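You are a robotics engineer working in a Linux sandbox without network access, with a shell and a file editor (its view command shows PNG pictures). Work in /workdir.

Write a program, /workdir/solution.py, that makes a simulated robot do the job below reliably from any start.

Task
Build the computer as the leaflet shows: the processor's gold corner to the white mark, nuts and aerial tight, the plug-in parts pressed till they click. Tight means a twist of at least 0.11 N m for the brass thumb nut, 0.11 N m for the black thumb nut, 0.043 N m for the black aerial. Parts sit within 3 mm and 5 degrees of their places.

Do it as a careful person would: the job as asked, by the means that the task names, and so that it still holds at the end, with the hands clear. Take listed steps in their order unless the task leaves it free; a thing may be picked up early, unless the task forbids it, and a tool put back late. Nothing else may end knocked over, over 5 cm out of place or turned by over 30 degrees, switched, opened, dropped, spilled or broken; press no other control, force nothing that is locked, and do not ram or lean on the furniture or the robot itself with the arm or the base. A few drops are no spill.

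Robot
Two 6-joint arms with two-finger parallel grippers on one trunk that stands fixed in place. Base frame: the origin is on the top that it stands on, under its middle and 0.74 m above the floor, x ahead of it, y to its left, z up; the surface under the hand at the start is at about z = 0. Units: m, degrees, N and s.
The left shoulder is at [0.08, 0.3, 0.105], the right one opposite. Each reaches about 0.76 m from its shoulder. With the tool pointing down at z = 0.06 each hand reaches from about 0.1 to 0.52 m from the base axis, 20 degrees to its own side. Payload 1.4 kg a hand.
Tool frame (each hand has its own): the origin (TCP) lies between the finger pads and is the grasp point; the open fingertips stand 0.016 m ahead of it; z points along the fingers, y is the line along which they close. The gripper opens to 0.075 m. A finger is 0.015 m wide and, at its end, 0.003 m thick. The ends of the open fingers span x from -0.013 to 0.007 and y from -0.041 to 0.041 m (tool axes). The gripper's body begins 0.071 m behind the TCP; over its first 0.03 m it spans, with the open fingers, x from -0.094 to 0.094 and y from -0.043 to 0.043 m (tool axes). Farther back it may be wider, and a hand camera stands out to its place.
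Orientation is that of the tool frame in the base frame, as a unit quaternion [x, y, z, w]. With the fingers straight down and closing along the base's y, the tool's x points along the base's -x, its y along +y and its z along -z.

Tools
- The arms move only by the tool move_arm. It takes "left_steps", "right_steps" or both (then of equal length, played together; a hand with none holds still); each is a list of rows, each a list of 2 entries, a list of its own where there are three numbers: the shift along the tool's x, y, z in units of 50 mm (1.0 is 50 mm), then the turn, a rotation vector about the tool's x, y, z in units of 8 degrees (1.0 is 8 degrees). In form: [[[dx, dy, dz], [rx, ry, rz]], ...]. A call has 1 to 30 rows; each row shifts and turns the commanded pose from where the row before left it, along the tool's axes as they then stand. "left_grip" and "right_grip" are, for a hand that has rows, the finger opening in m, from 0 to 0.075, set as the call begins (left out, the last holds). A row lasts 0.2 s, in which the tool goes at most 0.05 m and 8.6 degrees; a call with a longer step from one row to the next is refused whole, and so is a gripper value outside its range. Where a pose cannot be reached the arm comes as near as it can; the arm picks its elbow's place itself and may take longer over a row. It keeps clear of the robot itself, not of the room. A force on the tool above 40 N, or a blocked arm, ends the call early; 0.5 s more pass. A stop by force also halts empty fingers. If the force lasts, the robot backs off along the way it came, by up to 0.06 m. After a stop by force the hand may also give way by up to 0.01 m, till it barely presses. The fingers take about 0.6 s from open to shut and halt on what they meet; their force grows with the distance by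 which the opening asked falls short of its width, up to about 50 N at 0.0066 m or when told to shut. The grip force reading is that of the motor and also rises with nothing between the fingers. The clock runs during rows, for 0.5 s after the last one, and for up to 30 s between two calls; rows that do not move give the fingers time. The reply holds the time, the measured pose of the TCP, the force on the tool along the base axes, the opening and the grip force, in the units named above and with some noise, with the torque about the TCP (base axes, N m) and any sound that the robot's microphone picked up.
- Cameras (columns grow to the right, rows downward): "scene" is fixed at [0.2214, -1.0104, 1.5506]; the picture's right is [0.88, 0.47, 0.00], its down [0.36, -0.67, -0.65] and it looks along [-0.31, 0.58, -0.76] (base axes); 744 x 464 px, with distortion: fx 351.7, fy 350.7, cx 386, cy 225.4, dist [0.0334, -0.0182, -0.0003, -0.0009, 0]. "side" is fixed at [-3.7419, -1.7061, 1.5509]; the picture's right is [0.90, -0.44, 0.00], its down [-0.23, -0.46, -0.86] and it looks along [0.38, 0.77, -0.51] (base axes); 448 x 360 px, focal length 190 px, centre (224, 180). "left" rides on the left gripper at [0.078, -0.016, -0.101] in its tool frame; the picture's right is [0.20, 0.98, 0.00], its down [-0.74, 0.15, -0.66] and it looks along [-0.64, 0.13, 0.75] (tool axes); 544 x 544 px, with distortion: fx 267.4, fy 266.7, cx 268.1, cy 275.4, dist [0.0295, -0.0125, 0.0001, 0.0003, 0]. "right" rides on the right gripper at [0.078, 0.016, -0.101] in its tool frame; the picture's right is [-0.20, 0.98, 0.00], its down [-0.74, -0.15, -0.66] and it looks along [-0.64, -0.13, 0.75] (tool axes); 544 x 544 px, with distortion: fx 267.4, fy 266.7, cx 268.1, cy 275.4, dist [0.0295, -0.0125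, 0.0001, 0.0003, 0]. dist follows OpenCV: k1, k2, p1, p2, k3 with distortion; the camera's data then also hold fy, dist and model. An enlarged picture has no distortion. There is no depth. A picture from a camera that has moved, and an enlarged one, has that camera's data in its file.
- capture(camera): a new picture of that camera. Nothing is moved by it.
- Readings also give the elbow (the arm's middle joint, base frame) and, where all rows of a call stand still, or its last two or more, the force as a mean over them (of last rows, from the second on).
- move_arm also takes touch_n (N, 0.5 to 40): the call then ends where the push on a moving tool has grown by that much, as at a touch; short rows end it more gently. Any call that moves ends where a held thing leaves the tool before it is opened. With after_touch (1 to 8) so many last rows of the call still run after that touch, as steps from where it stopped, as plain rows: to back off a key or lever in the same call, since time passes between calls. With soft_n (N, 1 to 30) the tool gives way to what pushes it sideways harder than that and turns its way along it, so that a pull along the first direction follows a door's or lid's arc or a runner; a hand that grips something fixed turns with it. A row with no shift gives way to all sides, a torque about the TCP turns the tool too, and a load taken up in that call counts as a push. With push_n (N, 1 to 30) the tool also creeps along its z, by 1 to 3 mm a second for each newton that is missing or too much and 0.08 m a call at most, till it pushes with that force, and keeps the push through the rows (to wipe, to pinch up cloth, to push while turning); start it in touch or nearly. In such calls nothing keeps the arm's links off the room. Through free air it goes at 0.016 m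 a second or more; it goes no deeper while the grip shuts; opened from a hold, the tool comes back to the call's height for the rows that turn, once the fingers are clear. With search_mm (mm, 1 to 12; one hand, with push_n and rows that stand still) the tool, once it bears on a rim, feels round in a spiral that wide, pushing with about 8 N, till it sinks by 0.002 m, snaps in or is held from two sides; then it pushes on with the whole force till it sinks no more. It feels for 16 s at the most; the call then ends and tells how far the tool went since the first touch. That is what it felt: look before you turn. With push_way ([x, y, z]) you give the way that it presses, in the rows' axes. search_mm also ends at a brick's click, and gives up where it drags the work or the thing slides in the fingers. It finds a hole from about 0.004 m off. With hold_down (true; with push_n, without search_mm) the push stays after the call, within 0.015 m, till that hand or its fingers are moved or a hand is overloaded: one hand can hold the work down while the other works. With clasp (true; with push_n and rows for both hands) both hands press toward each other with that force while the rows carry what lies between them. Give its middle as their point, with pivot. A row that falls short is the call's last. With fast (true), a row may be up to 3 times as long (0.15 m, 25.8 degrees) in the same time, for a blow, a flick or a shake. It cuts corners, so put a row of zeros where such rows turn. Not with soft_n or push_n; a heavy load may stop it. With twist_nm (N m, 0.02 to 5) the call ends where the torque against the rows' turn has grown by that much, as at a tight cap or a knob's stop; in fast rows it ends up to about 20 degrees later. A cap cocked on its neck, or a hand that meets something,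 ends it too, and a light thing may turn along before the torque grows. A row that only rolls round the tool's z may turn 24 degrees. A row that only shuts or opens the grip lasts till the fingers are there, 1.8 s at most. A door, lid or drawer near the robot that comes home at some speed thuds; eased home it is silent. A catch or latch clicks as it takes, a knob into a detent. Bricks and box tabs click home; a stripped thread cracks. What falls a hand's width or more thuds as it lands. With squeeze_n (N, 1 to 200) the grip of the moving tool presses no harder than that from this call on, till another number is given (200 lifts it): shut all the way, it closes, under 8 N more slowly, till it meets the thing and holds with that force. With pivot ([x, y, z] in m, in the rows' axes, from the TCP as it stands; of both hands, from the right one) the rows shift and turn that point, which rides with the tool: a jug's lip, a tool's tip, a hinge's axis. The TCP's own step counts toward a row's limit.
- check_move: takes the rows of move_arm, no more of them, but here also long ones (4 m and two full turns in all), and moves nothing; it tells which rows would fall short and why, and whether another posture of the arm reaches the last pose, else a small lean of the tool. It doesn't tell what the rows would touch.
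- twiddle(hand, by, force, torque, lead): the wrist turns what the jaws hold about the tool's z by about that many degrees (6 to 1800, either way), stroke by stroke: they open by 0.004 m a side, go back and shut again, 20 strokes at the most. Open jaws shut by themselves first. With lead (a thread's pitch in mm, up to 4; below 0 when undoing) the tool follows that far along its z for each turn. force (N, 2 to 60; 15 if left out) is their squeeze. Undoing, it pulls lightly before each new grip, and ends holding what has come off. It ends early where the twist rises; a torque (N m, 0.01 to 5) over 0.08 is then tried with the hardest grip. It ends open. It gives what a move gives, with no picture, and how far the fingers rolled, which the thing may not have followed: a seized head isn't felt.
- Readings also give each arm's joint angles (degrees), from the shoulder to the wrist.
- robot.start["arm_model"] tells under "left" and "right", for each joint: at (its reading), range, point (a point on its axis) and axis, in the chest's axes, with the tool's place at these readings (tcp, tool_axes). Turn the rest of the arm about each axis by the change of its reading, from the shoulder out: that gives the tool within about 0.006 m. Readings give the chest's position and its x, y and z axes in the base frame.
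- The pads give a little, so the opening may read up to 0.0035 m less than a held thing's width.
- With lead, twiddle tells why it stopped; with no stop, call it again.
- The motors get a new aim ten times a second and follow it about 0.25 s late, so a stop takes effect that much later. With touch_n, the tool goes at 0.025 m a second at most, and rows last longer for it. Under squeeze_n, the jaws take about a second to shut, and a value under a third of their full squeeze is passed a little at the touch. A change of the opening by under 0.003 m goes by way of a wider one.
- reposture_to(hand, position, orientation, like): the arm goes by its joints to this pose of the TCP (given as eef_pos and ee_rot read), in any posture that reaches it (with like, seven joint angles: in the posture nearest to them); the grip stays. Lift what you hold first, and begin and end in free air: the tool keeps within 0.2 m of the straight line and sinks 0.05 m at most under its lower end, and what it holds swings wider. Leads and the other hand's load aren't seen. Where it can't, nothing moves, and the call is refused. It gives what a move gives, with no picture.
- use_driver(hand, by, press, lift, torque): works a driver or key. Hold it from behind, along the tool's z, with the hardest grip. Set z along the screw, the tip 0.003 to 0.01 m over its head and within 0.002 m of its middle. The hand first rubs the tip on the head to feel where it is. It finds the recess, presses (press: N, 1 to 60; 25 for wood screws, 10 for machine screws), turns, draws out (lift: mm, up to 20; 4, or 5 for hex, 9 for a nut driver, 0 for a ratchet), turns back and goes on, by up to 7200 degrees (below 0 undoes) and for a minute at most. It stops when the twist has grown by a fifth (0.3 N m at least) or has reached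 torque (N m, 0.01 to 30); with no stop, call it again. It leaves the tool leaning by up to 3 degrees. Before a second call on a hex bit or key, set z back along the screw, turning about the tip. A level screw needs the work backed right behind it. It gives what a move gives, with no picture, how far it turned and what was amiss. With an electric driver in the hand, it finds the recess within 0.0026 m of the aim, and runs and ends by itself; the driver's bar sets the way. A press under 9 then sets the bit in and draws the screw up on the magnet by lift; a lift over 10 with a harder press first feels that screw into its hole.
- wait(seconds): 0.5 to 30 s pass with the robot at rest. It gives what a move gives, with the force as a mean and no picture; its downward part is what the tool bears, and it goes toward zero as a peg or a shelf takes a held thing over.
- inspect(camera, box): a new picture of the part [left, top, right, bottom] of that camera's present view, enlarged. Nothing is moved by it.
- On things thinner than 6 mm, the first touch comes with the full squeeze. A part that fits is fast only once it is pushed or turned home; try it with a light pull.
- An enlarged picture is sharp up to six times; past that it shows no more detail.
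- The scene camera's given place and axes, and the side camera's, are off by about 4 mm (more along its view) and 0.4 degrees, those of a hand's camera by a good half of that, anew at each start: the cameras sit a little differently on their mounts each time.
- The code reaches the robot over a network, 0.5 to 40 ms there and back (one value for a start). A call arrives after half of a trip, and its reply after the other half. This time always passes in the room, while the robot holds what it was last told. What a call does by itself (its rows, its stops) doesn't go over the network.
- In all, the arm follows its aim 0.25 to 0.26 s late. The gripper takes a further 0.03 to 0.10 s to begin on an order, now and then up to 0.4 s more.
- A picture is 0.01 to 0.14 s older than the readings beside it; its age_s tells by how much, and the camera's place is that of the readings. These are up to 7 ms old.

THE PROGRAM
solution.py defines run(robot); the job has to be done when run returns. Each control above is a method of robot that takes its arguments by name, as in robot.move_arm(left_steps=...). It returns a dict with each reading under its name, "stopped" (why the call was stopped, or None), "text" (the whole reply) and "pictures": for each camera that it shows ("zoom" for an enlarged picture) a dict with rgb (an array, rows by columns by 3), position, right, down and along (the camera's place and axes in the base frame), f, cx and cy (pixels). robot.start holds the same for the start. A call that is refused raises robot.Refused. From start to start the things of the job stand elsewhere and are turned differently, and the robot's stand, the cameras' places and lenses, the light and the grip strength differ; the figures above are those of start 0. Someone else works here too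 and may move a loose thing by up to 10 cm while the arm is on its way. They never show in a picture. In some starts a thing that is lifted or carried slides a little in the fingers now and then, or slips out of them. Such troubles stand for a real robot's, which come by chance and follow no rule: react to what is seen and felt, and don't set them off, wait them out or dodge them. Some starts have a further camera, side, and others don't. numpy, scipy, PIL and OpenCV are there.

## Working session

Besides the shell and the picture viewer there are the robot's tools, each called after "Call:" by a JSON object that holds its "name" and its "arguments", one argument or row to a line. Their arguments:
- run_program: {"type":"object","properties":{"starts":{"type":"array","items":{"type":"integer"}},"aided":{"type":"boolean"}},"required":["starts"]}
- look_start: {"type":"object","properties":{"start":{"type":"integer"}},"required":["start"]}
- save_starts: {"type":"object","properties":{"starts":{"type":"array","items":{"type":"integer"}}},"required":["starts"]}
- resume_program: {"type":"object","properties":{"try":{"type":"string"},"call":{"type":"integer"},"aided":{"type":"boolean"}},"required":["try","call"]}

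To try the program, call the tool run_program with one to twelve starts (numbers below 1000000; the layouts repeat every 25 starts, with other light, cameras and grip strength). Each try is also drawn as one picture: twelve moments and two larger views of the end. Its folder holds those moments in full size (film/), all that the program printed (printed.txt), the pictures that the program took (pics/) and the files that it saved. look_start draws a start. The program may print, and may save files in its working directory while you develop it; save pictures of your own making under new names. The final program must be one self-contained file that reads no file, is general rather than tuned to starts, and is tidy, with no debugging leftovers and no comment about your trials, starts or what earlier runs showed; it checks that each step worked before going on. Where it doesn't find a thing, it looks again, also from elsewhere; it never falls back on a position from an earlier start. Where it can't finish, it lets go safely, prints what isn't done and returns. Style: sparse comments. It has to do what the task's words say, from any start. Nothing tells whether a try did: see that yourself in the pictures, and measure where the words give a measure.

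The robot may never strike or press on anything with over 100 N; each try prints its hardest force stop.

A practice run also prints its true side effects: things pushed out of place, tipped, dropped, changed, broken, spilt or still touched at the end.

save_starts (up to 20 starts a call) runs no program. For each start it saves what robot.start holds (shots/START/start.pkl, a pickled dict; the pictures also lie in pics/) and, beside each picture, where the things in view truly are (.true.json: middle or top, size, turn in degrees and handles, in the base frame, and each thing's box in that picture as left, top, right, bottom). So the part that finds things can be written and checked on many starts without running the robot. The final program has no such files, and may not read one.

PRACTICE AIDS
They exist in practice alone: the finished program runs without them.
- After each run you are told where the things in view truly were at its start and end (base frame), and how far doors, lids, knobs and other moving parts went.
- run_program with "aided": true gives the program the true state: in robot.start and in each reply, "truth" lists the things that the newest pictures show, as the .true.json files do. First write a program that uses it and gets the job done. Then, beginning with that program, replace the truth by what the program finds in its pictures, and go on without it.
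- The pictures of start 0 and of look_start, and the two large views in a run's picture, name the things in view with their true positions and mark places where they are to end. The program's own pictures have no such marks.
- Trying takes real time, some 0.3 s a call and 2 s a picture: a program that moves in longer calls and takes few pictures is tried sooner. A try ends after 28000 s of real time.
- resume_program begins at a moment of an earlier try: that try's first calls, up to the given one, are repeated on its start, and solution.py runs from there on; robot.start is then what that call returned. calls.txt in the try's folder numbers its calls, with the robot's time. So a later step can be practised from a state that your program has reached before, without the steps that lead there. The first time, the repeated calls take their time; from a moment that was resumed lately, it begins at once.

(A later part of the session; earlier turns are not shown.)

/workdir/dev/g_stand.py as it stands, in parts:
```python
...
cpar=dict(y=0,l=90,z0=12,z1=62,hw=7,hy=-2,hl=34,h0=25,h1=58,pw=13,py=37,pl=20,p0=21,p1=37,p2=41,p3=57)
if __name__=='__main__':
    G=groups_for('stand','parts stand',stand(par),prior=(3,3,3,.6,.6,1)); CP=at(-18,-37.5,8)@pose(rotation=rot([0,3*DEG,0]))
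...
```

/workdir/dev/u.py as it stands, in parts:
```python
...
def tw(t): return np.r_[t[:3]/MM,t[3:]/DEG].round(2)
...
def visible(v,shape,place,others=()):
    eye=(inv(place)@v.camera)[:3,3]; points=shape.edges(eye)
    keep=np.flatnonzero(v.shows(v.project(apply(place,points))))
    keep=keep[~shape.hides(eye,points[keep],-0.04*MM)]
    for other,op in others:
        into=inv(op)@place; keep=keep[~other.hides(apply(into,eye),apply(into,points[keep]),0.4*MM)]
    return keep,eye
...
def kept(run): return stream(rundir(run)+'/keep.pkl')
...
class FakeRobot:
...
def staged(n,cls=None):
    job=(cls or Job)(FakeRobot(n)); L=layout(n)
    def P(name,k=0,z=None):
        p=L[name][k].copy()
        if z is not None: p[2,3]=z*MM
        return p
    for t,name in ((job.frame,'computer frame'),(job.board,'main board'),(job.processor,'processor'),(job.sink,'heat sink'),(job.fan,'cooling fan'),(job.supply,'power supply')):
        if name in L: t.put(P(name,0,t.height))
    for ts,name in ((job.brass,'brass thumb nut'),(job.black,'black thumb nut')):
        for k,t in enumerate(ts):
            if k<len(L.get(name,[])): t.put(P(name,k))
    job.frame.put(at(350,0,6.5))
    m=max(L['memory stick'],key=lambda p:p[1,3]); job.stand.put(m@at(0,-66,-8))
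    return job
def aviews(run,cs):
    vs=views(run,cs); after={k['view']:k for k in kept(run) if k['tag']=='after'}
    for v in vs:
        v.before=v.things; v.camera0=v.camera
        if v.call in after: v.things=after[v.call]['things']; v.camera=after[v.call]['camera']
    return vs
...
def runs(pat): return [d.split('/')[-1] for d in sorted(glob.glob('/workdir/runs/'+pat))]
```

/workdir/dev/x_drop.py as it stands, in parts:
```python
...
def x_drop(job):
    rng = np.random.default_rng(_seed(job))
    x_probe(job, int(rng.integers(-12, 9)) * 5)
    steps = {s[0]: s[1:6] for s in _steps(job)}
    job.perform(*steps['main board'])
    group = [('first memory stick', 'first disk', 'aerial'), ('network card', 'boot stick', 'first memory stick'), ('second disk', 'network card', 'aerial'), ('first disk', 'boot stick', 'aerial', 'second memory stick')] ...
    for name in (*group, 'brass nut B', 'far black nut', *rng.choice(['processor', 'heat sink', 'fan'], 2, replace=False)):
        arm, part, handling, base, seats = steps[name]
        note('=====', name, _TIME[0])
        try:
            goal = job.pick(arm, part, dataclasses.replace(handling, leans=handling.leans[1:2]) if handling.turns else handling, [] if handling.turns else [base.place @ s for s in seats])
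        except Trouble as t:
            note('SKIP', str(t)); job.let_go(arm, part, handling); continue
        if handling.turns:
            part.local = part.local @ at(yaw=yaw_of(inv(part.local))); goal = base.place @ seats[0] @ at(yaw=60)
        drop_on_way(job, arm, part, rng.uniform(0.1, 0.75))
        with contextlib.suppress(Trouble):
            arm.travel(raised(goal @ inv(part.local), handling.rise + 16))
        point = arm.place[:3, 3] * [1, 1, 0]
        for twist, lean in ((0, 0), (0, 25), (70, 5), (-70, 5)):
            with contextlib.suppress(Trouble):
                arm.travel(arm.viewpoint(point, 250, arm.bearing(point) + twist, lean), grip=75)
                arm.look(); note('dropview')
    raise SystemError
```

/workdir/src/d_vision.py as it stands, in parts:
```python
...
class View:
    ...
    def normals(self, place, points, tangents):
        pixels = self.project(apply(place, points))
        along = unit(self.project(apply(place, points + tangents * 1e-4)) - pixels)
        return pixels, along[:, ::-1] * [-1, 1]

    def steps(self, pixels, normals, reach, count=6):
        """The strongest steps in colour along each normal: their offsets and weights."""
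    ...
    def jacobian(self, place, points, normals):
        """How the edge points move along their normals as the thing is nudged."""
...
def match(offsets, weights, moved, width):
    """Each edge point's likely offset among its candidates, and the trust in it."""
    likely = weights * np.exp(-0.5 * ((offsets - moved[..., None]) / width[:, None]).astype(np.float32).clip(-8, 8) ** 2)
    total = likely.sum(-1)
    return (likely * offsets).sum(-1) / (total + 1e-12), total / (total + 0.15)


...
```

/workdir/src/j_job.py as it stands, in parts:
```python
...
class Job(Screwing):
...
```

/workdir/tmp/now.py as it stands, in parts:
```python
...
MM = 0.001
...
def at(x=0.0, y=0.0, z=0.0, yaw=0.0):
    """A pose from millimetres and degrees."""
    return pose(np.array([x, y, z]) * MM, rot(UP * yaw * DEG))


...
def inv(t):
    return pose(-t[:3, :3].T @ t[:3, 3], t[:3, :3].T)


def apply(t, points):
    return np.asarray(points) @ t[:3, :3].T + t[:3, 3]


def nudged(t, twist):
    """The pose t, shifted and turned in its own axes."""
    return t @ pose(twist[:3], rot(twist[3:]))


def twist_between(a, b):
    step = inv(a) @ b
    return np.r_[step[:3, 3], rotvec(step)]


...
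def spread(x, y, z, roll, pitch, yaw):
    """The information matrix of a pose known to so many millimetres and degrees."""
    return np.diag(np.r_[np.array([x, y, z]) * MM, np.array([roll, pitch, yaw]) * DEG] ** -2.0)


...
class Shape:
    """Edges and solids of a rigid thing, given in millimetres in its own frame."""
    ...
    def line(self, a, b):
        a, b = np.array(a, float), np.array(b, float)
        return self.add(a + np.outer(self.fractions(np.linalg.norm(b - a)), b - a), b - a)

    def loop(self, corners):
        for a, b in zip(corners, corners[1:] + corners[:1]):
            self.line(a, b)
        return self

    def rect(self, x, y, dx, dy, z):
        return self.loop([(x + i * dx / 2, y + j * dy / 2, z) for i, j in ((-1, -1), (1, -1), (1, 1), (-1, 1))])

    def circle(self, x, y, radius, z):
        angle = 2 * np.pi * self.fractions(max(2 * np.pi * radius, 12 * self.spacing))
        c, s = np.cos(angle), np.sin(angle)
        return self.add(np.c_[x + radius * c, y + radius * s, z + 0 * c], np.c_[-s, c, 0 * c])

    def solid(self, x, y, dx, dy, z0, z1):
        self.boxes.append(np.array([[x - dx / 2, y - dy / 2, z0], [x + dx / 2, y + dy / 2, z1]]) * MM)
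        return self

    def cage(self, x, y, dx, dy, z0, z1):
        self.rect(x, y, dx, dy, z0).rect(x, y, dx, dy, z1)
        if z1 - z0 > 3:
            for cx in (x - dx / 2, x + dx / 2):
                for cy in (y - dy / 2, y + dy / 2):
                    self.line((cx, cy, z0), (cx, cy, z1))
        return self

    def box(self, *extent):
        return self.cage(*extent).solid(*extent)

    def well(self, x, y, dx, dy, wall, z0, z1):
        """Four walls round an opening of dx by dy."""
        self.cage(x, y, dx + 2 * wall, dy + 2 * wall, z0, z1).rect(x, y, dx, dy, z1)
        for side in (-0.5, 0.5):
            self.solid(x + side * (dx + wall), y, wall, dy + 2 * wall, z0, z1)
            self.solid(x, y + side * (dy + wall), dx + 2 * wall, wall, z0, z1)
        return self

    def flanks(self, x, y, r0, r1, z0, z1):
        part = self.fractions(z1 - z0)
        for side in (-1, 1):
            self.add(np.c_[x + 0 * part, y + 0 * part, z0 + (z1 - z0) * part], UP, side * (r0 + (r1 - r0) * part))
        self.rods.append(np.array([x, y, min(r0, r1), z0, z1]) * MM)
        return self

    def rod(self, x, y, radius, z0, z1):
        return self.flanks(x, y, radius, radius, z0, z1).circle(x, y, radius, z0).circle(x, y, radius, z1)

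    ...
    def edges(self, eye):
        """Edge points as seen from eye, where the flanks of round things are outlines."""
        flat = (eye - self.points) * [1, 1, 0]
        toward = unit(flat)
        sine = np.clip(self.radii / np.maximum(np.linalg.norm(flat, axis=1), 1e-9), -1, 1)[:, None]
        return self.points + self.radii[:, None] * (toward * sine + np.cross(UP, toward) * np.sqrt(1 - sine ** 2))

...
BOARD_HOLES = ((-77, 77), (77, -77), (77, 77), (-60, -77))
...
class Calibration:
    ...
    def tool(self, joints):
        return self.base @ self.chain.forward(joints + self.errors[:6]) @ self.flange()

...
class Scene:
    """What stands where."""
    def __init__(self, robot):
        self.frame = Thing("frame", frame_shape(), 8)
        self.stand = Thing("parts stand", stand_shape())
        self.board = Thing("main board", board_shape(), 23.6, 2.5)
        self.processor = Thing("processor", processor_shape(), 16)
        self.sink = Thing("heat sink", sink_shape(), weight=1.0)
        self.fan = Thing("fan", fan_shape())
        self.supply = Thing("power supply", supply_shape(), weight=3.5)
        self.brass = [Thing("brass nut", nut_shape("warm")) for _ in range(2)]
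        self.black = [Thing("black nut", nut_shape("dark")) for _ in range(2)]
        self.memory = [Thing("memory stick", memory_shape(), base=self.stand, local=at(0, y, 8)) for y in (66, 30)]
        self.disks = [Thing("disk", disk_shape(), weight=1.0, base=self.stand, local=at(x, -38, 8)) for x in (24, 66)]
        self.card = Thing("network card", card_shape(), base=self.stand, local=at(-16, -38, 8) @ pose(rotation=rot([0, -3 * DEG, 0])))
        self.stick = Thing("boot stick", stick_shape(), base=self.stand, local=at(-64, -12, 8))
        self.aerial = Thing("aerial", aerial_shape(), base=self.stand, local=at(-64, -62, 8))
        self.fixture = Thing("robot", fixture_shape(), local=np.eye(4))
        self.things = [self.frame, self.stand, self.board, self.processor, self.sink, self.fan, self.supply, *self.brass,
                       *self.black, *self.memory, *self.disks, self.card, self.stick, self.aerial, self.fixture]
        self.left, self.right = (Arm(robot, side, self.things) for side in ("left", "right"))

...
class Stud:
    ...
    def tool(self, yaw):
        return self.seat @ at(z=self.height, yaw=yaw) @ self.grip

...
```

View /workdir/tmp/a.png

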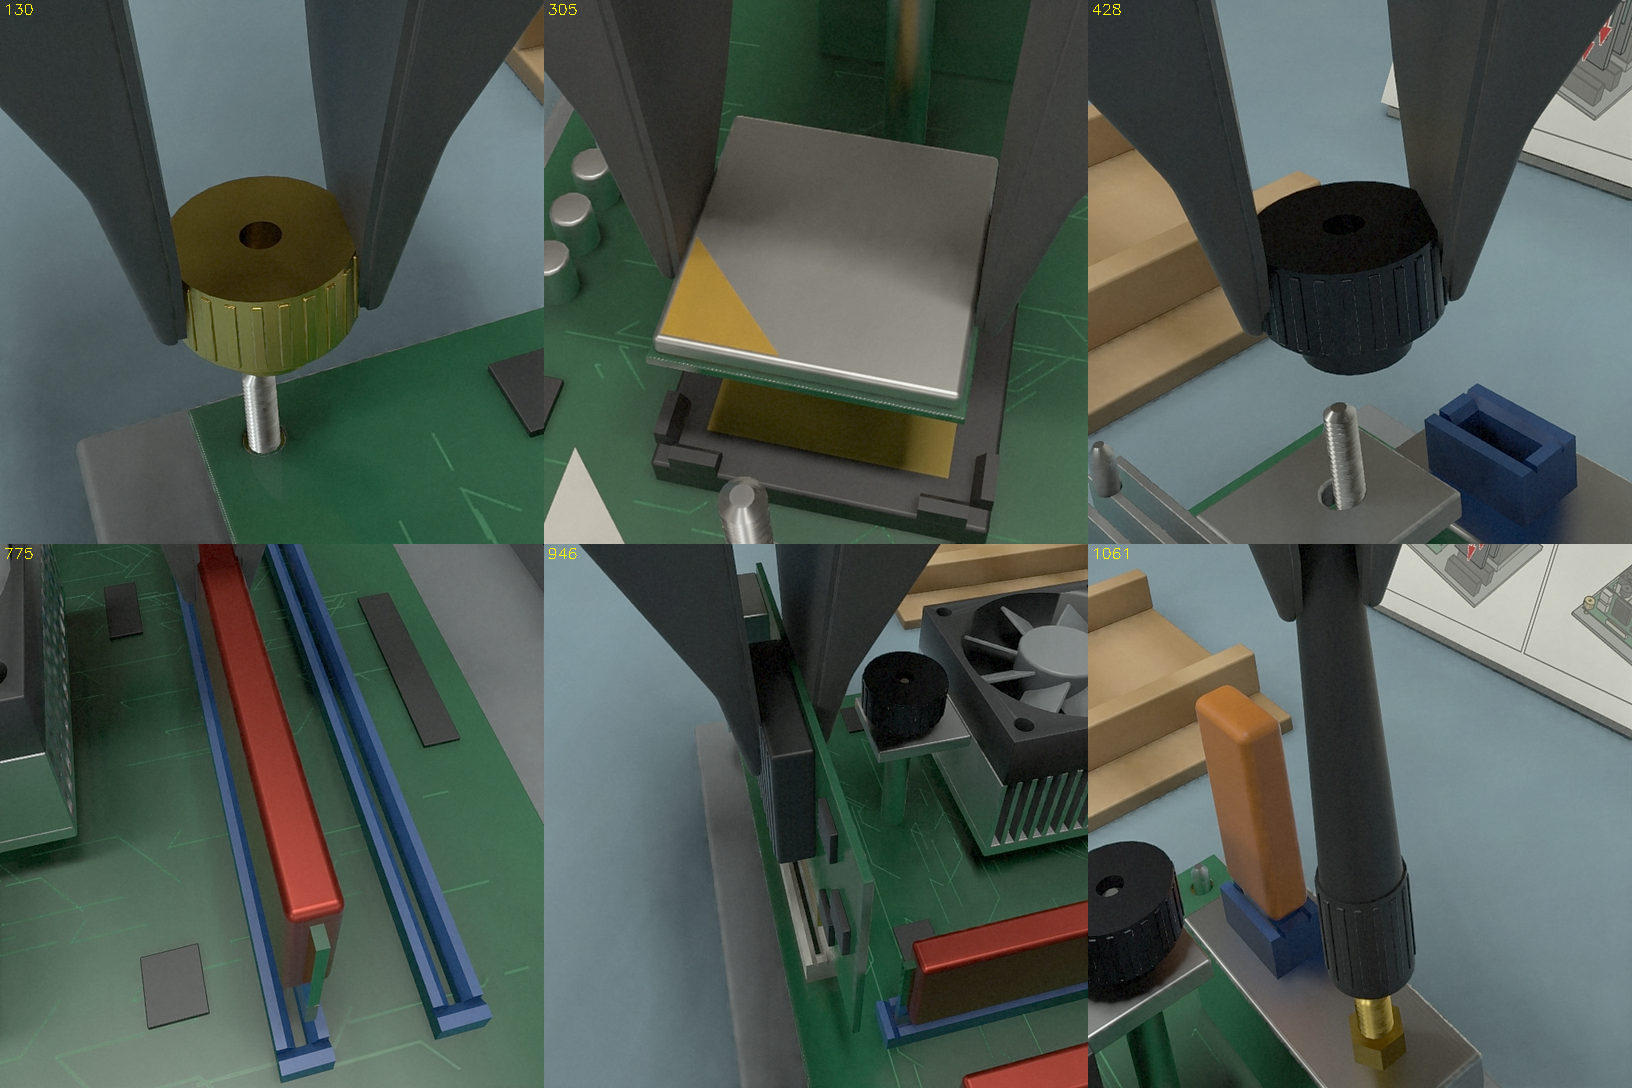

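```bash
cd /workdir && cat > dev/gb.py <<'E'
"""global bundle of the shape models"""
from u import *
import sys,re,time
class Par(dict):
    def __call__(s,k,v): return s.setdefault(k,v)
    def many(s,k,vs): return [s(f'{k}{i}',v) for i,v in enumerate(vs)]
def m_frame(p):
    s=Shape(3).rect(0,0,p('X',200),p('Y',300),0).solid(0,0,199,299,-6,-0.3)
    for x in (-80,-42): s.well(x+p('wx',0),p('wy',-98),*p.many('w',(13.3,73.8,1.45,0,23.3)))
    s.cage(*p.many('t',(42,-98,100.6,60.6,0,10.5)))
    for side in (-1,1): s.solid(42+side*49.3,-98,1.6,60,0,10).solid(42,-98+side*29.3,100,1.6,0,10)
    s.spacing=1.5
    for (x,y),top in zip(BOARD_HOLES,(25,25,16,16)): s.rod(x,y+55,p('R',4.3),p('z0',0),p('z1',9.5)).flanks(x,y+55,p('r',1.9),p('r',1.9),10,top-3)
    return s
def m_board(p):
    s=Shape(2.5).rect(0,0,170,170,0).solid(0,0,170,170,-1.6,0)
    for x,y in BOARD_HOLES: s.circle(x,y,p('hr',2.75),0)
    for k,c in enumerate(((-40,71,12.5,12.5),(-18,71,14.5,8.5),(-50,-12,10.5,10.5),(30,-12,16.5,8.5),(0,-73,40.5,8.5))): s.box(*p.many(f'c{k}_',c[:2]),c[2]+p('cg',-.5),c[3]+p('cg',-.5),0,p('cz',1.2))
    a,b,c=p.many('tri',(-34.2,62.2,14.5)); s.loop([(a,b,0),(a+c,b,0),(a,b-c,0)])
    s.box(0,28,p('so',43.8),p('so',43.8),0,p('sz',5.3)).rect(0,28,p('si',32.3),p('si',32.3),p('sz',5.3)+.1)
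    for x in (-43,43): s.rod(x,28,p('pR',3.4),0,p('pz',37)).flanks(x,28,p('pr',1.9),p('pr',1.9),37,52)
    for y in (-30,-55): s.box(p('mx',3.2),y+p('my',0),p('ml',138),p('mw',8.4),0,p('mz',6))
    a=p.many('cs',(-76,8,8.35,46.8,9.15)); s.box(*a[:4],0,a[4])
    a=p.many('io',(72,16,23.7,61.4,23.5)); s.box(*a[:4],0,a[4])
    b=p.many('usb',(72,30,11.2,18.7,32.8)); s.box(*b[:4],a[4],b[4])
    for k in range(5): s.circle(p('kx',4)+9*k,p('ky',74),p('kr',2.73),p('kz',7.5))
    return s.flanks(72,-2,p('ar',2.75),p('ar',2.75),28,34)
def m_processor(p):
    s=Shape(1.2).rect(0,0,p('a',37.9),p('b',38),p('z0',1)).solid(0,0,37,37,0,.5).rect(0,0,p('c',35.65),p('d',35.2),4).solid(0,0,p['c'],p['d'],0,4)
    return s.line((-2.5+p('e',0),17.6,4),(-17.33,2.77-p('e',0),4))
def m_sink(p):
    s=Shape(1.5).box(0,0,p('a',56),p('b',56.3),p('z0',2),32)
    for x in (-1,1):
        s.rect(x*p('ex',40.5),0,p('el',24.8),p('ew',21.3),p('ez',32)).solid(x*p['ex'],0,p['el'],p['ew'],28,p['ez']).circle(x*43,0,p('hr',3),p['ez'])
        for y in (-1,1): s.flanks(x*p('px',23.5),y*p('px',23.5),p('pr',1.7),p('pr',1.7),33,37)
    return s
def m_fan(p):
    s=Shape(1.5).box(0,0,p('a',55.7),p('a',55.7),p('z0',0),15).circle(0,0,p('R',26),15).circle(0,0,p('r',10.4),15)
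    for x in (-1,1):
        for y in (-1,1): s.circle(x*p('hx',23.4),y*p('hx',23.4),p('hr',2.2),15)
    return s
def m_supply(p):
    s=Shape(2).box(0,0,p('a',94.5),p('b',54.5),0,45).rect(*p.many('l',(-26,0,29,42.5)),45)
    return s.circle(p('cx',20.1),0,p('r0',21.15),45).circle(p['cx'],0,p('r1',21.75),45)
def m_nut(p): return Shape(0.8).rod(0,0,p('R',10.6),p('z0',5),15).circle(0,0,p('r',2.3),15).rod(0,0,p('b',6),p('zb',0),p['z0'])
def m_stand(p):
    s=Shape(2.5).rect(0,0,170,170,8).solid(0,0,170,170,0,8)
    for k,y in enumerate((66,30)): s.well(p('mx',0),p(f'my{k}',y),*p.many('m',(135,8.5,3.56,8,26.4)))
    for k,x in enumerate((24,66)): s.well(p(f'dx{k}',x),p('dy',-38),*p.many('d',(11.6,72.1,3.56,8,24.4)))
    return s.well(*p.many('s',(-64,-12,6.6,13.9,3.56,8,16.5))).well(*p.many('c',(-16,-38,3,42,3.56,8,16.6)))
def m_memory(p): return Shape(1.5).box(0,0,p('l',128),p('w',6.2),p('z0',6),p('z1',34)).box(0,0,133.3,p('t',1.4),0,p('h',31))
def m_disk(p):
    x=-p('t',9.65)/2; w=p('lw',27); a,b,c=p.many('z',(41.4,71.4,91.4))
    return Shape(2).box(0,0,p['t'],p('w',70),0,100).line((x,-w,b),(x,w,b)).loop([(x,-w,a),(x,w,a),(x,w,c),(x,-w,c)])
def m_card(p):
    s=Shape(2).box(0,p('y',0),1.6,p('l',92),p('z0',10),62); a=p.many('h',(8.1,0,34,28,60)); s.box(-.8-a[0]/2,a[1],a[0],*a[2:])
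    a=p.many('p',(12.9,38,20,22,38,42,58))
    return s.box(-.8-a[0]/2,a[1],a[0],a[2],a[3],a[4]).box(-.8-a[0]/2,a[1],a[0],a[2],a[5],a[6])
def m_stick(p): return Shape(1).box(0,0,p('t',7.6),p('w',17.6),p('z0',12.2),p('z1',51.7)).box(0,0,4.5,p('pw',12),0,p['z0'])
def m_aerial(p):
    s=Shape(1.5).rod(0,0,p('R',7.2),p('z0',0),p('z1',18)); a,b=p('r0',6.6),p('dr',.71)
    for k in range(4): s.flanks(0,0,a-b*k,a-b-b*k,18+19.25*k,37.25+19.25*k)
    return s
MAKE={'frame':m_frame,'main board':m_board,'processor':m_processor,'heat sink':m_sink,'fan':m_fan,'power supply':m_supply,'brass nut':m_nut,'black nut':m_nut,'parts stand':m_stand,'memory stick':m_memory,'disk':m_disk,'network card':m_card,'boot stick':m_stick,'aerial':m_aerial}
PAR={n:Par() for n in MAKE}
def models():
    out={};k=0
    for n,f in MAKE.items():
        S=f(PAR[n]); D=[f(Par({**PAR[n],a:PAR[n][a]+1e-6})) for a in PAR[n]]
        out[n]=(S,D,k); k+=len(D)
    return out,k
if __name__=='__main__':
    G=[];B={}
    SEAT={'main board':(1,1,.02,.02,.02,.5),'brass nut':(.05,.05,1,.05,.05,.1),'black nut':(.05,.05,1,.05,.05,.1),'aerial':(.05,.05,1,.1,.1,.1)}
    for r in runs('022_*'):
        ks=[k for k in kept(r) if k['tag']=='view' and k['call']>45]; vs=aviews(r,[k['call'] for k in ks]); last=None; count={}
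        for v in vs:
            if last is not None and v.call==last.call+1: G[-1]['views'].append(v); G[-1].update(camera=v.camera,things=v.things)
            else: G.append(dict(views=[v],camera=v.camera,things=v.things,run=r))
            last=v
        for g in [g for g in G if g['run']==r]:
            T=g['things']; fr=T[0][1]; bd=T[2][1]; st=T[1][1]; tool=g['camera']@inv(g['views'][0].mount)
            key=tuple((p is not None and round(p[1,3]*10) if not h else 'h') for n,p,h in T[:18])+(len(g['views']),); count[key]=count.get(key,0)+1
            g['bodies']=[]
            if fr is None or (count[key]>2 and bd is not None) or g['views'][0].focal[0]>300 and len(g['views'])==1: continue
            onframe=lambda p:abs(apply(inv(fr),p[:3,3])[0])<.1 and abs(apply(inv(fr),p[:3,3])[1])<.15
            atstand=st is not None and abs(apply(inv(st),tool[:3,3])[:2]).max()<.085
            if not(atstand or onframe(tool) or bd is None): continue
            for i,(n,p,h) in enumerate(T[:18]):
                if p is None: continue
                if h: key=(r,i,g['views'][0].call); b=dict(anchor=p,prior=spread(3,3,3,1,1,1),ctx='held')
                elif atstand and (i==1 or i>10 and not onframe(p)):
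                    key=(r,i,g['views'][0].call); home=Scene(FakeRobot()).things[i].local if 'H' not in globals() else H[i].local; H=globals().get('H') or Scene(FakeRobot()).things
                    b=dict(anchor=p if i==1 else st@home,prior=spread(*[.01]*6) if i==1 else spread(1,1,1,.3,1,1.5),ctx='stand')
                elif not atstand and onframe(p):
                    key=(r,i); seats=[(fr if base.name=='frame' else bd)@s for _,_,part,_,base,ss,*_ in (globals().get('ST') or globals().setdefault('ST',Job(FakeRobot()).steps())) if part.name==n for s in ss] if i else [p]
                    if n=='brass nut': seats=[fr@at(x,y+55,11.6) for x,y in BOARD_HOLES[:2]]
                    a=min(seats,key=lambda s:np.linalg.norm(twist_between(s,p)*[1,1,1,0,0,.1*('nut' not in n and n!='aerial')]))
                    b=dict(anchor=a,prior=spread(*[.01]*6) if i==0 else spread(*SEAT.get(n,(1,1,1,.3,.3,1))) if i!=2 else spread(1,1,1,.02,.02,.5),ctx='seat',parent=None if i==0 else (r,0) if n in('main board','brass nut','power supply','disk') else (r,2))
                    if b['parent']: b['rel']=inv(fr if b['parent'][1]==0 else bd)@a
                    if n in('brass nut','black nut','aerial','boot stick'): p=a
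                else: continue
                B.setdefault(key,dict(b,name=n,place=p)); g['bodies'].append(key)
            g['anchor']=g['camera']
        G=[g for g in G if g['bodies']]
        for g in G:
            for v in g['views']: v.rgb=None; v.image=v.image.astype(np.float16) if v.image.dtype!=np.float16 else v.image
    print(len(G),len(B),flush=True)
    import scipy.sparse as sp, scipy.sparse.linalg as spl
    def adj(T): # twist of frame A -> equivalent twist in frame B, T=inv(B)@A
        R,t=T[:3,:3],T[:3,3]; return np.block([[R,np.cross(t,R.T).T],[np.zeros((3,3)),R]])
    for reach in (1.2,.7,.4,.3,0,0):
        M,n=models(); bi={k:n+6*i for i,k in enumerate(B)}; N=n+6*len(B)+6*len(G); data=[]
        for gi,g in enumerate(G):
            ci=n+6*len(B)+6*gi
            for v in g['views']:
                v.camera=g['camera']; im=v.image; v.image=im.astype(np.float32)
                for key in g['bodies']:
                    b=B[key]; S,D,k0=M[b['name']]
                    keep_,eye=visible(v,S,b['place'],[(M[B[o]['name']][0],B[o]['place']) for o in g['bodies'] if o!=key])
                    if len(keep_)<4: continue
                    pts=S.edges(eye)[keep_]; px,nr=v.normals(b['place'],pts,S.tangents[keep_])
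                    depth=np.median(apply(inv(v.camera)@b['place'],pts)[:,2]); span=float(np.clip(reach*MM*v.focal[0]/depth,2.5,30))
                    J=v.jacobian(b['place'],pts,nr); Gs=np.array([((d.edges(eye)[keep_]-pts)/1e-6*J[:,:3]).sum(1) for d in D]).T
                    data.append((*v.steps(px,nr,int(span)+2),np.c_[Gs,J,-J@adj(inv(b['place'])@v.camera)],np.r_[k0:k0+len(D),bi[key]:bi[key]+6,ci:ci+6],span/2))
                v.image=im
        x=np.zeros(N)
        for shrink in .8**np.arange(7):
            R=[];Cc=[];Vv=[];rhs=np.zeros(N)
            def addblock(idx,A,a): R.append(np.repeat(idx,len(idx)));Cc.append(np.tile(idx,len(idx)));Vv.append(A.ravel());rhs[idx]+=a
            for off,w,J,idx,wd in data:
                aim,tr=match(off,w,J@x[idx],np.full(len(J),max(wd*shrink,.8))); tr=tr/1.5**2; addblock(idx,(J.T*tr)@J,J.T@(tr*aim))
            for i in range(n): addblock(np.array([i]),np.eye(1)*2,np.zeros(1))
            for key,b in B.items():
                idx=np.r_[bi[key]:bi[key]+6]
                if b.get('parent') in B:
                    P=B[b['parent']]['place']; b['anchor']=P@b['rel']; J=np.c_[np.eye(6),-adj(inv(b['place'])@P)]; idx=np.r_[idx,bi[b['parent']]:bi[b['parent']]+6]
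                else: J=np.eye(6)
                W=b['prior']*(30 if b['ctx']=='seat' and b['name'] in SEAT else 1)*np.where(b['prior']>0,1,0)
                addblock(idx,J.T@W@J,J.T@W@twist_between(b['place'],b['anchor']))
            for gi,g in enumerate(G):
                W=spread(3,3,3,.4,.4,.4); ci=n+6*len(B)+6*gi; addblock(np.r_[ci:ci+6],W,W@twist_between(g['camera'],g['anchor']))
            x=spl.spsolve(sp.csc_matrix((np.concatenate(Vv),(np.concatenate(R),np.concatenate(Cc))),shape=(N,N)),rhs)
        for name,(S,D,k0) in M.items():
            for i,a in enumerate(PAR[name]): PAR[name][a]+=x[k0+i]
        for key,b in B.items(): b['place']=nudged(b['place'],x[bi[key]:bi[key]+6])
        for gi,g in enumerate(G): ci=n+6*len(B)+6*gi; g['camera']=nudged(g['camera'],x[ci:ci+6])
        print('reach',reach,abs(x[:n]).max(),flush=True)
    for name in PAR:
        print(name,' '.join(f'{k}={v:.2f}' for k,v in PAR[name].items()))
        for ctx in ('seat','stand'):
            A=np.array([tw(twist_between(b['anchor'],b['place'])) for b in B.values() if b['name']==name and b['ctx']==ctx])
            if len(A): print('    ',ctx,np.median(A,0).round(2),'sd',A.std(0).round(2))
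    print('board',[(k[0][9:],tw(twist_between(b['anchor'],b['place']))[:2].tolist()) for k,b in B.items() if b['name']=='main board' and b['ctx']=='seat'])
E
cd dev && (OMP_NUM_THREADS=1 nohup python gb.py > ../tmp/gb.txt 2>&1 &) ; sleep 100; cat ../tmp/gb.txt; free -g
```

```text
637 785
               total        used        free      shared  buff/cache   available
Mem:               3           3           0           0           0           0
Swap:              0           0           0
```

Call:
{"name": "run_program", "arguments": {
  "starts": [1,4,5,8,10,12,14,16],
  "aided": true
}}

```text
start 1: the program ran to its end; ended at 13 s after 100 calls; force stops 0; side effects: none; picture: runs/023_start1/film.png
truly, at the start (base frame, m): main board middle [0.415, 0.258, 0.05], turned -88.0 degrees; processor middle [0.356, 0.468, 0.018], turned 26.0 degrees; heat sink middle [0.13, 0.171, 0.02], turned -34.0 degrees; power supply middle [0.16, -0.19, 0.023], turned -22.0 degrees; memory stick middle [0.417, -0.219, 0.025], turned -85.0 degrees; disk drive middle [0.491, -0.317, 0.058], turned -85.0 degrees; black thumb nut middle [0.289, -0.416, 0.008], turned -112.0 degrees; memory stick middle [0.42, -0.255, 0.025], turned -85.0 degrees; disk drive middle [0.45, -0.32, 0.058], turned -85.0 degrees; cooling fan middle [0.231, 0.251, 0.008], turned -92.0 degrees; network card middle [0.402, -0.324, 0.039], turned -85.0 degrees; orange boot stick middle [0.36, -0.302, 0.034], turned -85.0 degrees; black aerial middle [0.364, -0.352, 0.058], turned -85.0 degrees; parts stand middle [0.422, -0.285, 0.013], turned -85.0 degrees; pink block middle [0.356, 0.468, 0.008], turned -64.0 degrees; computer frame middle [0.35, 0.0, 0.016], turned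 -90.0 degrees
truly, at the end (base frame, m): main board middle [0.415, 0.258, 0.05], turned -88.0 degrees; processor middle [0.356, 0.468, 0.018], turned 26.0 degrees; heat sink middle [0.13, 0.171, 0.02], turned -34.0 degrees; power supply middle [0.16, -0.19, 0.023], turned -22.0 degrees; brass thumb nut middle [0.285, -0.271, 0.008], turned -108.0 degrees; black thumb nut middle [0.212, -0.363, 0.008], turned -62.0 degrees; memory stick middle [0.417, -0.219, 0.025], turned -85.0 degrees; disk drive middle [0.491, -0.317, 0.058], turned -85.0 degrees; brass thumb nut middle [0.215, -0.303, 0.008], turned -113.0 degrees; memory stick middle [0.42, -0.255, 0.025], turned -85.0 degrees; disk drive middle [0.45, -0.32, 0.058], turned -85.0 degrees; cooling fan middle [0.231, 0.251, 0.008], turned -92.0 degrees; network card middle [0.402, -0.324, 0.039], turned -85.0 degrees; orange boot stick middle [0.36, -0.302, 0.034], turned -85.0 degrees; black aerial middle [0.364, -0.352, 0.058], turned -85.0 degrees; board rest middle [0.415, 0.258, 0.011], turned -88.0 degrees

                                           ~~~~~~~~~~~^~~~~~
ValueError: matmul: Input operand 0 does not have enough dimensions (has 0, gufunc core with signature (n?,k),(k,m?)->(n?,m?) requires 1)

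start 4: the program ran to its end; ended at 9 s after 100 calls; force stops 0; side effects: none; picture: runs/023_start4/film.png
truly, at the start (base frame, m): main board middle [0.393, 0.271, 0.05], turned -90.0 degrees; processor middle [0.36, 0.431, 0.018], turned 35.0 degrees; heat sink middle [0.197, 0.247, 0.02], turned 28.0 degrees; black thumb nut middle [0.291, -0.352, 0.008], turned -86.0 degrees; memory stick middle [0.422, -0.216, 0.025], turned -93.0 degrees; disk drive middle [0.483, -0.323, 0.058], turned -93.0 degrees; black thumb nut middle [0.387, -0.445, 0.008], turned -111.0 degrees; memory stick middle [0.42, -0.252, 0.025], turned -93.0 degrees; disk drive middle [0.441, -0.321, 0.058], turned -93.0 degrees; cooling fan middle [0.228, 0.379, 0.008], turned -84.0 degrees; network card middle [0.393, -0.317, 0.039], turned -93.0 degrees; orange boot stick middle [0.354, -0.29, 0.034], turned -93.0 degrees; black aerial middle [0.352, -0.34, 0.058], turned -93.0 degrees; parts stand middle [0.419, -0.282, 0.013], turned -93.0 degrees; pink block middle [0.36, 0.431, 0.008], turned -55.0 degrees; computer frame middle [0.35, 0.0, 0.016], turned -90.0 degrees
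truly, at the end (base frame, m): main board middle [0.393, 0.271, 0.05], turned -90.0 degrees; processor middle [0.36, 0.431, 0.018], turned 35.0 degrees; heat sink middle [0.197, 0.247, 0.02], turned 28.0 degrees; power supply middle [0.159, -0.134, 0.023], turned -29.0 degrees; brass thumb nut middle [0.175, -0.335, 0.008], turned -126.0 degrees; black thumb nut middle [0.291, -0.352, 0.008], turned -86.0 degrees; memory stick middle [0.422, -0.216, 0.025], turned -93.0 degrees; disk drive middle [0.483, -0.323, 0.058], turned -93.0 degrees; brass thumb nut middle [0.183, -0.265, 0.008], turned -62.0 degrees; black thumb nut middle [0.387, -0.445, 0.008], turned -111.0 degrees; memory stick middle [0.42, -0.252, 0.025], turned -93.0 degrees; disk drive middle [0.441, -0.321, 0.058], turned -93.0 degrees; cooling fan middle [0.228, 0.379, 0.008], turned -84.0 degrees; network card middle [0.393, -0.317, 0.039], turned -93.0 degrees; orange boot stick middle [0.354, -0.29, 0.034], turned -93.0 degrees; black aerial middle [0.352, -0.34, 0.058], turned -93.0 degrees

                                           ~~~~~~~~~~~^~~~~~
ValueError: matmul: Input operand 0 does not have enough dimensions (has 0, gufunc core with signature (n?,k),(k,m?)->(n?,m?) requires 1)

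start 5: the program ran to its end; ended at 10 s after 100 calls; force stops 0; side effects: none; picture: runs/023_start5/film.png
truly, at the start (base frame, m): main board middle [0.437, 0.279, 0.05], turned -88.0 degrees; processor middle [0.305, 0.458, 0.018], turned 0.0 degrees; memory stick middle [0.395, -0.214, 0.025], turned -78.0 degrees; disk drive middle [0.481, -0.302, 0.058], turned -78.0 degrees; black thumb nut middle [0.292, -0.443, 0.008], turned -82.0 degrees; memory stick middle [0.402, -0.249, 0.025], turned -78.0 degrees; disk drive middle [0.44, -0.311, 0.058], turned -78.0 degrees; cooling fan middle [0.255, 0.347, 0.008], turned -65.0 degrees; network card middle [0.393, -0.319, 0.039], turned -78.0 degrees; orange boot stick middle [0.348, -0.303, 0.034], turned -78.0 degrees; black aerial middle [0.359, -0.352, 0.058], turned -78.0 degrees; board rest middle [0.437, 0.279, 0.011], turned -88.0 degrees; parts stand middle [0.409, -0.278, 0.013], turned -78.0 degrees; pink block middle [0.305, 0.458, 0.008], turned -90.0 degrees; computer frame middle [0.35, 0.0, 0.016], turned -90.0 degrees; masking tape middle [0.66, 0.5, 0.013], turned -90.0 degrees
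truly, at the end (base frame, m): main board middle [0.437, 0.279, 0.05], turned -88.0 degrees; processor middle [0.305, 0.458, 0.018], turned 0.0 degrees; brass thumb nut middle [0.209, -0.356, 0.008], turned -109.0 degrees; black thumb nut middle [0.242, -0.245, 0.008], turned -55.0 degrees; memory stick middle [0.395, -0.214, 0.025], turned -78.0 degrees; disk drive middle [0.481, -0.302, 0.058], turned -78.0 degrees; brass thumb nut middle [0.213, -0.399, 0.008], turned -59.0 degrees; black thumb nut middle [0.292, -0.443, 0.008], turned -82.0 degrees; memory stick middle [0.402, -0.249, 0.025], turned -78.0 degrees; disk drive middle [0.44, -0.311, 0.058], turned -78.0 degrees; cooling fan middle [0.255, 0.347, 0.008], turned -65.0 degrees; network card middle [0.393, -0.319, 0.039], turned -78.0 degrees; orange boot stick middle [0.348, -0.303, 0.034], turned -78.0 degrees; board rest middle [0.437, 0.279, 0.011], turned -88.0 degrees; parts stand middle [0.409, -0.278, 0.013], turned -78.0 degrees; pink block middle [0.305, 0.458, 0.008], turned -90.0 degrees

                                           ~~~~~~~~~~~^~~~~~
ValueError: matmul: Input operand 0 does not have enough dimensions (has 0, gufunc core with signature (n?,k),(k,m?)->(n?,m?) requires 1)

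start 8: the program ran to its end; ended at 10 s after 100 calls; force stops 0; side effects: none; picture: runs/023_start8/film.png
truly, at the start (base frame, m): main board middle [0.426, 0.277, 0.05], turned -88.0 degrees; processor middle [0.312, 0.466, 0.018], turned -25.0 degrees; heat sink middle [0.141, 0.187, 0.02], turned -27.0 degrees; power supply middle [0.125, -0.153, 0.023], turned -11.0 degrees; memory stick middle [0.41, -0.239, 0.025], turned -94.0 degrees; disk drive middle [0.469, -0.348, 0.058], turned -94.0 degrees; black thumb nut middle [0.344, -0.441, 0.008], turned -125.0 degrees; memory stick middle [0.408, -0.275, 0.025], turned -94.0 degrees; disk drive middle [0.427, -0.345, 0.058], turned -94.0 degrees; cooling fan middle [0.203, 0.393, 0.008], turned -69.0 degrees; network card middle [0.38, -0.341, 0.039], turned -94.0 degrees; orange boot stick middle [0.341, -0.313, 0.034], turned -94.0 degrees; black aerial middle [0.338, -0.363, 0.058], turned -94.0 degrees; parts stand middle [0.406, -0.305, 0.013], turned -94.0 degrees; board rest middle [0.426, 0.277, 0.011], turned -88.0 degrees; pink block middle [0.312, 0.466, 0.008], turned -115.0 degrees
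truly, at the end (base frame, m): main board middle [0.426, 0.277, 0.05], turned -88.0 degrees; processor middle [0.312, 0.466, 0.018], turned -25.0 degrees; heat sink middle [0.141, 0.187, 0.02], turned -27.0 degrees; power supply middle [0.125, -0.153, 0.023], turned -11.0 degrees; disk drive middle [0.469, -0.348, 0.058], turned -94.0 degrees; black thumb nut middle [0.344, -0.441, 0.008], turned -125.0 degrees; disk drive middle [0.427, -0.345, 0.058], turned -94.0 degrees; cooling fan middle [0.203, 0.393, 0.008], turned -69.0 degrees; network card middle [0.38, -0.341, 0.039], turned -94.0 degrees; orange boot stick middle [0.341, -0.313, 0.034], turned -94.0 degrees; black aerial middle [0.338, -0.363, 0.058], turned -94.0 degrees; board rest middle [0.426, 0.277, 0.011], turned -88.0 degrees; pink block middle [0.312, 0.466, 0.008], turned -115.0 degrees; parts stand middle [0.406, -0.305, 0.013], turned -94.0 degrees; computer frame middle [0.35, 0.0, 0.016], turned -90.0 degrees; masking tape middle [0.66, 0.5, 0.013], turned -90.0 degrees

                                           ~~~~~~~~~~~^~~~~~
ValueError: matmul: Input operand 0 does not have enough dimensions (has 0, gufunc core with signature (n?,k),(k,m?)->(n?,m?) requires 1)

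start 10: the program ran to its end; ended at 11 s after 100 calls; force stops 0; side effects: none; picture: runs/023_start10/film.png
truly, at the start (base frame, m): main board middle [0.416, 0.265, 0.05], turned -82.0 degrees; processor middle [0.386, 0.453, 0.018], turned 4.0 degrees; heat sink middle [0.168, 0.205, 0.02], turned 35.0 degrees; power supply middle [0.185, -0.174, 0.023], turned 1.0 degrees; memory stick middle [0.411, -0.258, 0.025], turned -93.0 degrees; disk drive middle [0.471, -0.365, 0.058], turned -93.0 degrees; black thumb nut middle [0.28, -0.376, 0.008], turned -100.0 degrees; memory stick middle [0.409, -0.294, 0.025], turned -93.0 degrees; disk drive middle [0.43, -0.363, 0.058], turned -93.0 degrees; cooling fan middle [0.208, 0.383, 0.008], turned -79.0 degrees; network card middle [0.382, -0.36, 0.039], turned -93.0 degrees; orange boot stick middle [0.343, -0.333, 0.034], turned -93.0 degrees; black aerial middle [0.34, -0.383, 0.058], turned -93.0 degrees; parts stand middle [0.407, -0.324, 0.013], turned -93.0 degrees; pink block middle [0.386, 0.453, 0.008], turned -86.0 degrees; computer frame middle [0.35, 0.0, 0.016], turned -90.0 degrees
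truly, at the end (base frame, m): main board middle [0.416, 0.265, 0.05], turned -82.0 degrees; processor middle [0.386, 0.453, 0.018], turned 4.0 degrees; heat sink middle [0.168, 0.205, 0.02], turned 35.0 degrees; power supply middle [0.185, -0.174, 0.023], turned 1.0 degrees; brass thumb nut middle [0.2, -0.293, 0.008], turned -106.0 degrees; black thumb nut middle [0.273, -0.276, 0.008], turned -112.0 degrees; memory stick middle [0.411, -0.258, 0.025], turned -93.0 degrees; disk drive middle [0.471, -0.365, 0.058], turned -93.0 degrees; black thumb nut middle [0.28, -0.376, 0.008], turned -100.0 degrees; memory stick middle [0.409, -0.294, 0.025], turned -93.0 degrees; disk drive middle [0.43, -0.363, 0.058], turned -93.0 degrees; cooling fan middle [0.208, 0.383, 0.008], turned -79.0 degrees; network card middle [0.382, -0.36, 0.039], turned -93.0 degrees; orange boot stick middle [0.343, -0.333, 0.034], turned -93.0 degrees; black aerial middle [0.34, -0.383, 0.058], turned -93.0 degrees; board rest middle [0.416, 0.265, 0.011], turned -82.0 degrees

                                           ~~~~~~~~~~~^~~~~~
ValueError: matmul: Input operand 0 does not have enough dimensions (has 0, gufunc core with signature (n?,k),(k,m?)->(n?,m?) requires 1)

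start 12: the program ran to its end; ended at 14 s after 100 calls; force stops 0; side effects: none; picture: runs/023_start12/film.png
truly, at the start (base frame, m): main board middle [0.42, 0.273, 0.05], turned -96.0 degrees; processor middle [0.322, 0.465, 0.018], turned 4.0 degrees; heat sink middle [0.187, 0.239, 0.02], turned 2.0 degrees; power supply middle [0.197, -0.159, 0.023], turned -6.0 degrees; memory stick middle [0.415, -0.226, 0.025], turned -83.0 degrees; disk drive middle [0.493, -0.321, 0.058], turned -83.0 degrees; black thumb nut middle [0.29, -0.287, 0.008], turned -82.0 degrees; memory stick middle [0.419, -0.261, 0.025], turned -83.0 degrees; disk drive middle [0.451, -0.326, 0.058], turned -83.0 degrees; cooling fan middle [0.271, 0.386, 0.008], turned -95.0 degrees; network card middle [0.404, -0.331, 0.039], turned -83.0 degrees; orange boot stick middle [0.361, -0.311, 0.034], turned -83.0 degrees; black aerial middle [0.367, -0.36, 0.058], turned -83.0 degrees; parts stand middle [0.423, -0.291, 0.013], turned -83.0 degrees; pink block middle [0.322, 0.465, 0.008], turned -86.0 degrees; computer frame middle [0.35, 0.0, 0.016], turned -90.0 degrees
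truly, at the end (base frame, m): main board middle [0.42, 0.273, 0.05], turned -96.0 degrees; processor middle [0.322, 0.465, 0.018], turned 4.0 degrees; heat sink middle [0.187, 0.239, 0.02], turned 2.0 degrees; power supply middle [0.197, -0.159, 0.023], turned -6.0 degrees; memory stick middle [0.415, -0.226, 0.025], turned -83.0 degrees; disk drive middle [0.493, -0.321, 0.058], turned -83.0 degrees; memory stick middle [0.419, -0.261, 0.025], turned -83.0 degrees; disk drive middle [0.451, -0.326, 0.058], turned -83.0 degrees; cooling fan middle [0.271, 0.386, 0.008], turned -95.0 degrees; network card middle [0.404, -0.331, 0.039], turned -83.0 degrees; black aerial middle [0.367, -0.36, 0.058], turned -83.0 degrees; pink block middle [0.322, 0.465, 0.008], turned -86.0 degrees; computer frame middle [0.35, 0.0, 0.016], turned -90.0 degrees; parts stand middle [0.423, -0.291, 0.013], turned -83.0 degrees; masking tape middle [0.66, 0.5, 0.013], turned -90.0 degrees; leaflet middle [0.636, -0.039, 0.133], turned -92.0 degrees

                                           ~~~~~~~~~~~^~~~~~
ValueError: matmul: Input operand 0 does not have enough dimensions (has 0, gufunc core with signature (n?,k),(k,m?)->(n?,m?) requires 1)

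start 14: the program ran to its end; ended at 11 s after 100 calls; force stops 0; side effects: none; picture: runs/023_start14/film.png
truly, at the start (base frame, m): main board middle [0.416, 0.276, 0.05], turned -98.0 degrees; processor middle [0.325, 0.447, 0.018], turned -36.0 degrees; heat sink middle [0.129, 0.119, 0.02], turned -30.0 degrees; power supply middle [0.156, -0.179, 0.023], turned 27.0 degrees; memory stick middle [0.451, -0.258, 0.025], turned -100.0 degrees; disk drive middle [0.498, -0.372, 0.058], turned -100.0 degrees; black thumb nut middle [0.279, -0.354, 0.008], turned -117.0 degrees; memory stick middle [0.444, -0.294, 0.025], turned -100.0 degrees; disk drive middle [0.457, -0.365, 0.058], turned -100.0 degrees; cooling fan middle [0.219, 0.326, 0.008], turned -127.0 degrees; network card middle [0.41, -0.356, 0.039], turned -100.0 degrees; orange boot stick middle [0.374, -0.324, 0.034], turned -100.0 degrees; black aerial middle [0.366, -0.374, 0.058], turned -100.0 degrees; board rest middle [0.416, 0.276, 0.011], turned -98.0 degrees; parts stand middle [0.439, -0.323, 0.013], turned -100.0 degrees; pink block middle [0.325, 0.447, 0.008], turned -126.0 degrees
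truly, at the end (base frame, m): main board middle [0.416, 0.276, 0.05], turned -98.0 degrees; processor middle [0.325, 0.447, 0.018], turned -36.0 degrees; heat sink middle [0.129, 0.119, 0.02], turned -30.0 degrees; power supply middle [0.156, -0.179, 0.023], turned 27.0 degrees; black thumb nut middle [0.269, -0.265, 0.008], turned -73.0 degrees; disk drive middle [0.498, -0.372, 0.058], turned -100.0 degrees; brass thumb nut middle [0.237, -0.386, 0.008], turned -97.0 degrees; black thumb nut middle [0.279, -0.354, 0.008], turned -117.0 degrees; disk drive middle [0.457, -0.365, 0.058], turned -100.0 degrees; cooling fan middle [0.219, 0.326, 0.008], turned -127.0 degrees; network card middle [0.41, -0.356, 0.039], turned -100.0 degrees; orange boot stick middle [0.374, -0.324, 0.034], turned -100.0 degrees; black aerial middle [0.366, -0.374, 0.058], turned -100.0 degrees; board rest middle [0.416, 0.276, 0.011], turned -98.0 degrees; pink block middle [0.325, 0.447, 0.008], turned -126.0 degrees; parts stand middle [0.439, -0.323, 0.013], turned -100.0 degrees

                                           ~~~~~~~~~~~^~~~~~
ValueError: matmul: Input operand 0 does not have enough dimensions (has 0, gufunc core with signature (n?,k),(k,m?)->(n?,m?) requires 1)

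start 16: the program ran to its end; ended at 13 s after 100 calls; force stops 0; side effects: none; picture: runs/023_start16/film.png
truly, at the start (base frame, m): main board middle [0.404, 0.273, 0.05], turned -85.0 degrees; processor middle [0.362, 0.448, 0.018], turned -18.0 degrees; heat sink middle [0.177, 0.153, 0.02], turned -29.0 degrees; power supply middle [0.155, -0.099, 0.023], turned -3.0 degrees; memory stick middle [0.41, -0.212, 0.025], turned -86.0 degrees; disk drive middle [0.483, -0.311, 0.058], turned -86.0 degrees; memory stick middle [0.413, -0.248, 0.025], turned -86.0 degrees; disk drive middle [0.441, -0.314, 0.058], turned -86.0 degrees; cooling fan middle [0.224, 0.36, 0.008], turned -81.0 degrees; network card middle [0.394, -0.316, 0.039], turned -86.0 degrees; orange boot stick middle [0.352, -0.294, 0.034], turned -86.0 degrees; black aerial middle [0.355, -0.344, 0.058], turned -86.0 degrees; board rest middle [0.404, 0.273, 0.011], turned -85.0 degrees; parts stand middle [0.415, -0.278, 0.013], turned -86.0 degrees; pink block middle [0.362, 0.448, 0.008], turned -108.0 degrees; computer frame middle [0.35, 0.0, 0.016], turned -90.0 degrees
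truly, at the end (base frame, m): main board middle [0.404, 0.273, 0.05], turned -85.0 degrees; processor middle [0.362, 0.448, 0.018], turned -18.0 degrees; heat sink middle [0.177, 0.153, 0.02], turned -29.0 degrees; power supply middle [0.155, -0.099, 0.023], turned -3.0 degrees; brass thumb nut middle [0.205, -0.252, 0.008], turned -128.0 degrees; black thumb nut middle [0.238, -0.203, 0.008], turned -50.0 degrees; memory stick middle [0.41, -0.212, 0.025], turned -86.0 degrees; disk drive middle [0.483, -0.311, 0.058], turned -86.0 degrees; memory stick middle [0.413, -0.248, 0.025], turned -86.0 degrees; disk drive middle [0.441, -0.314, 0.058], turned -86.0 degrees; cooling fan middle [0.224, 0.36, 0.008], turned -81.0 degrees; network card middle [0.394, -0.316, 0.039], turned -86.0 degrees; orange boot stick middle [0.352, -0.294, 0.034], turned -86.0 degrees; black aerial middle [0.355, -0.344, 0.058], turned -86.0 degrees; board rest middle [0.404, 0.273, 0.011], turned -85.0 degrees; pink block middle [0.362, 0.448, 0.008], turned -108.0 degrees

                                           ~~~~~~~~~~~^~~~~~
ValueError: matmul: Input operand 0 does not have enough dimensions (has 0, gufunc core with signature (n?,k),(k,m?)->(n?,m?) requires 1)
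```

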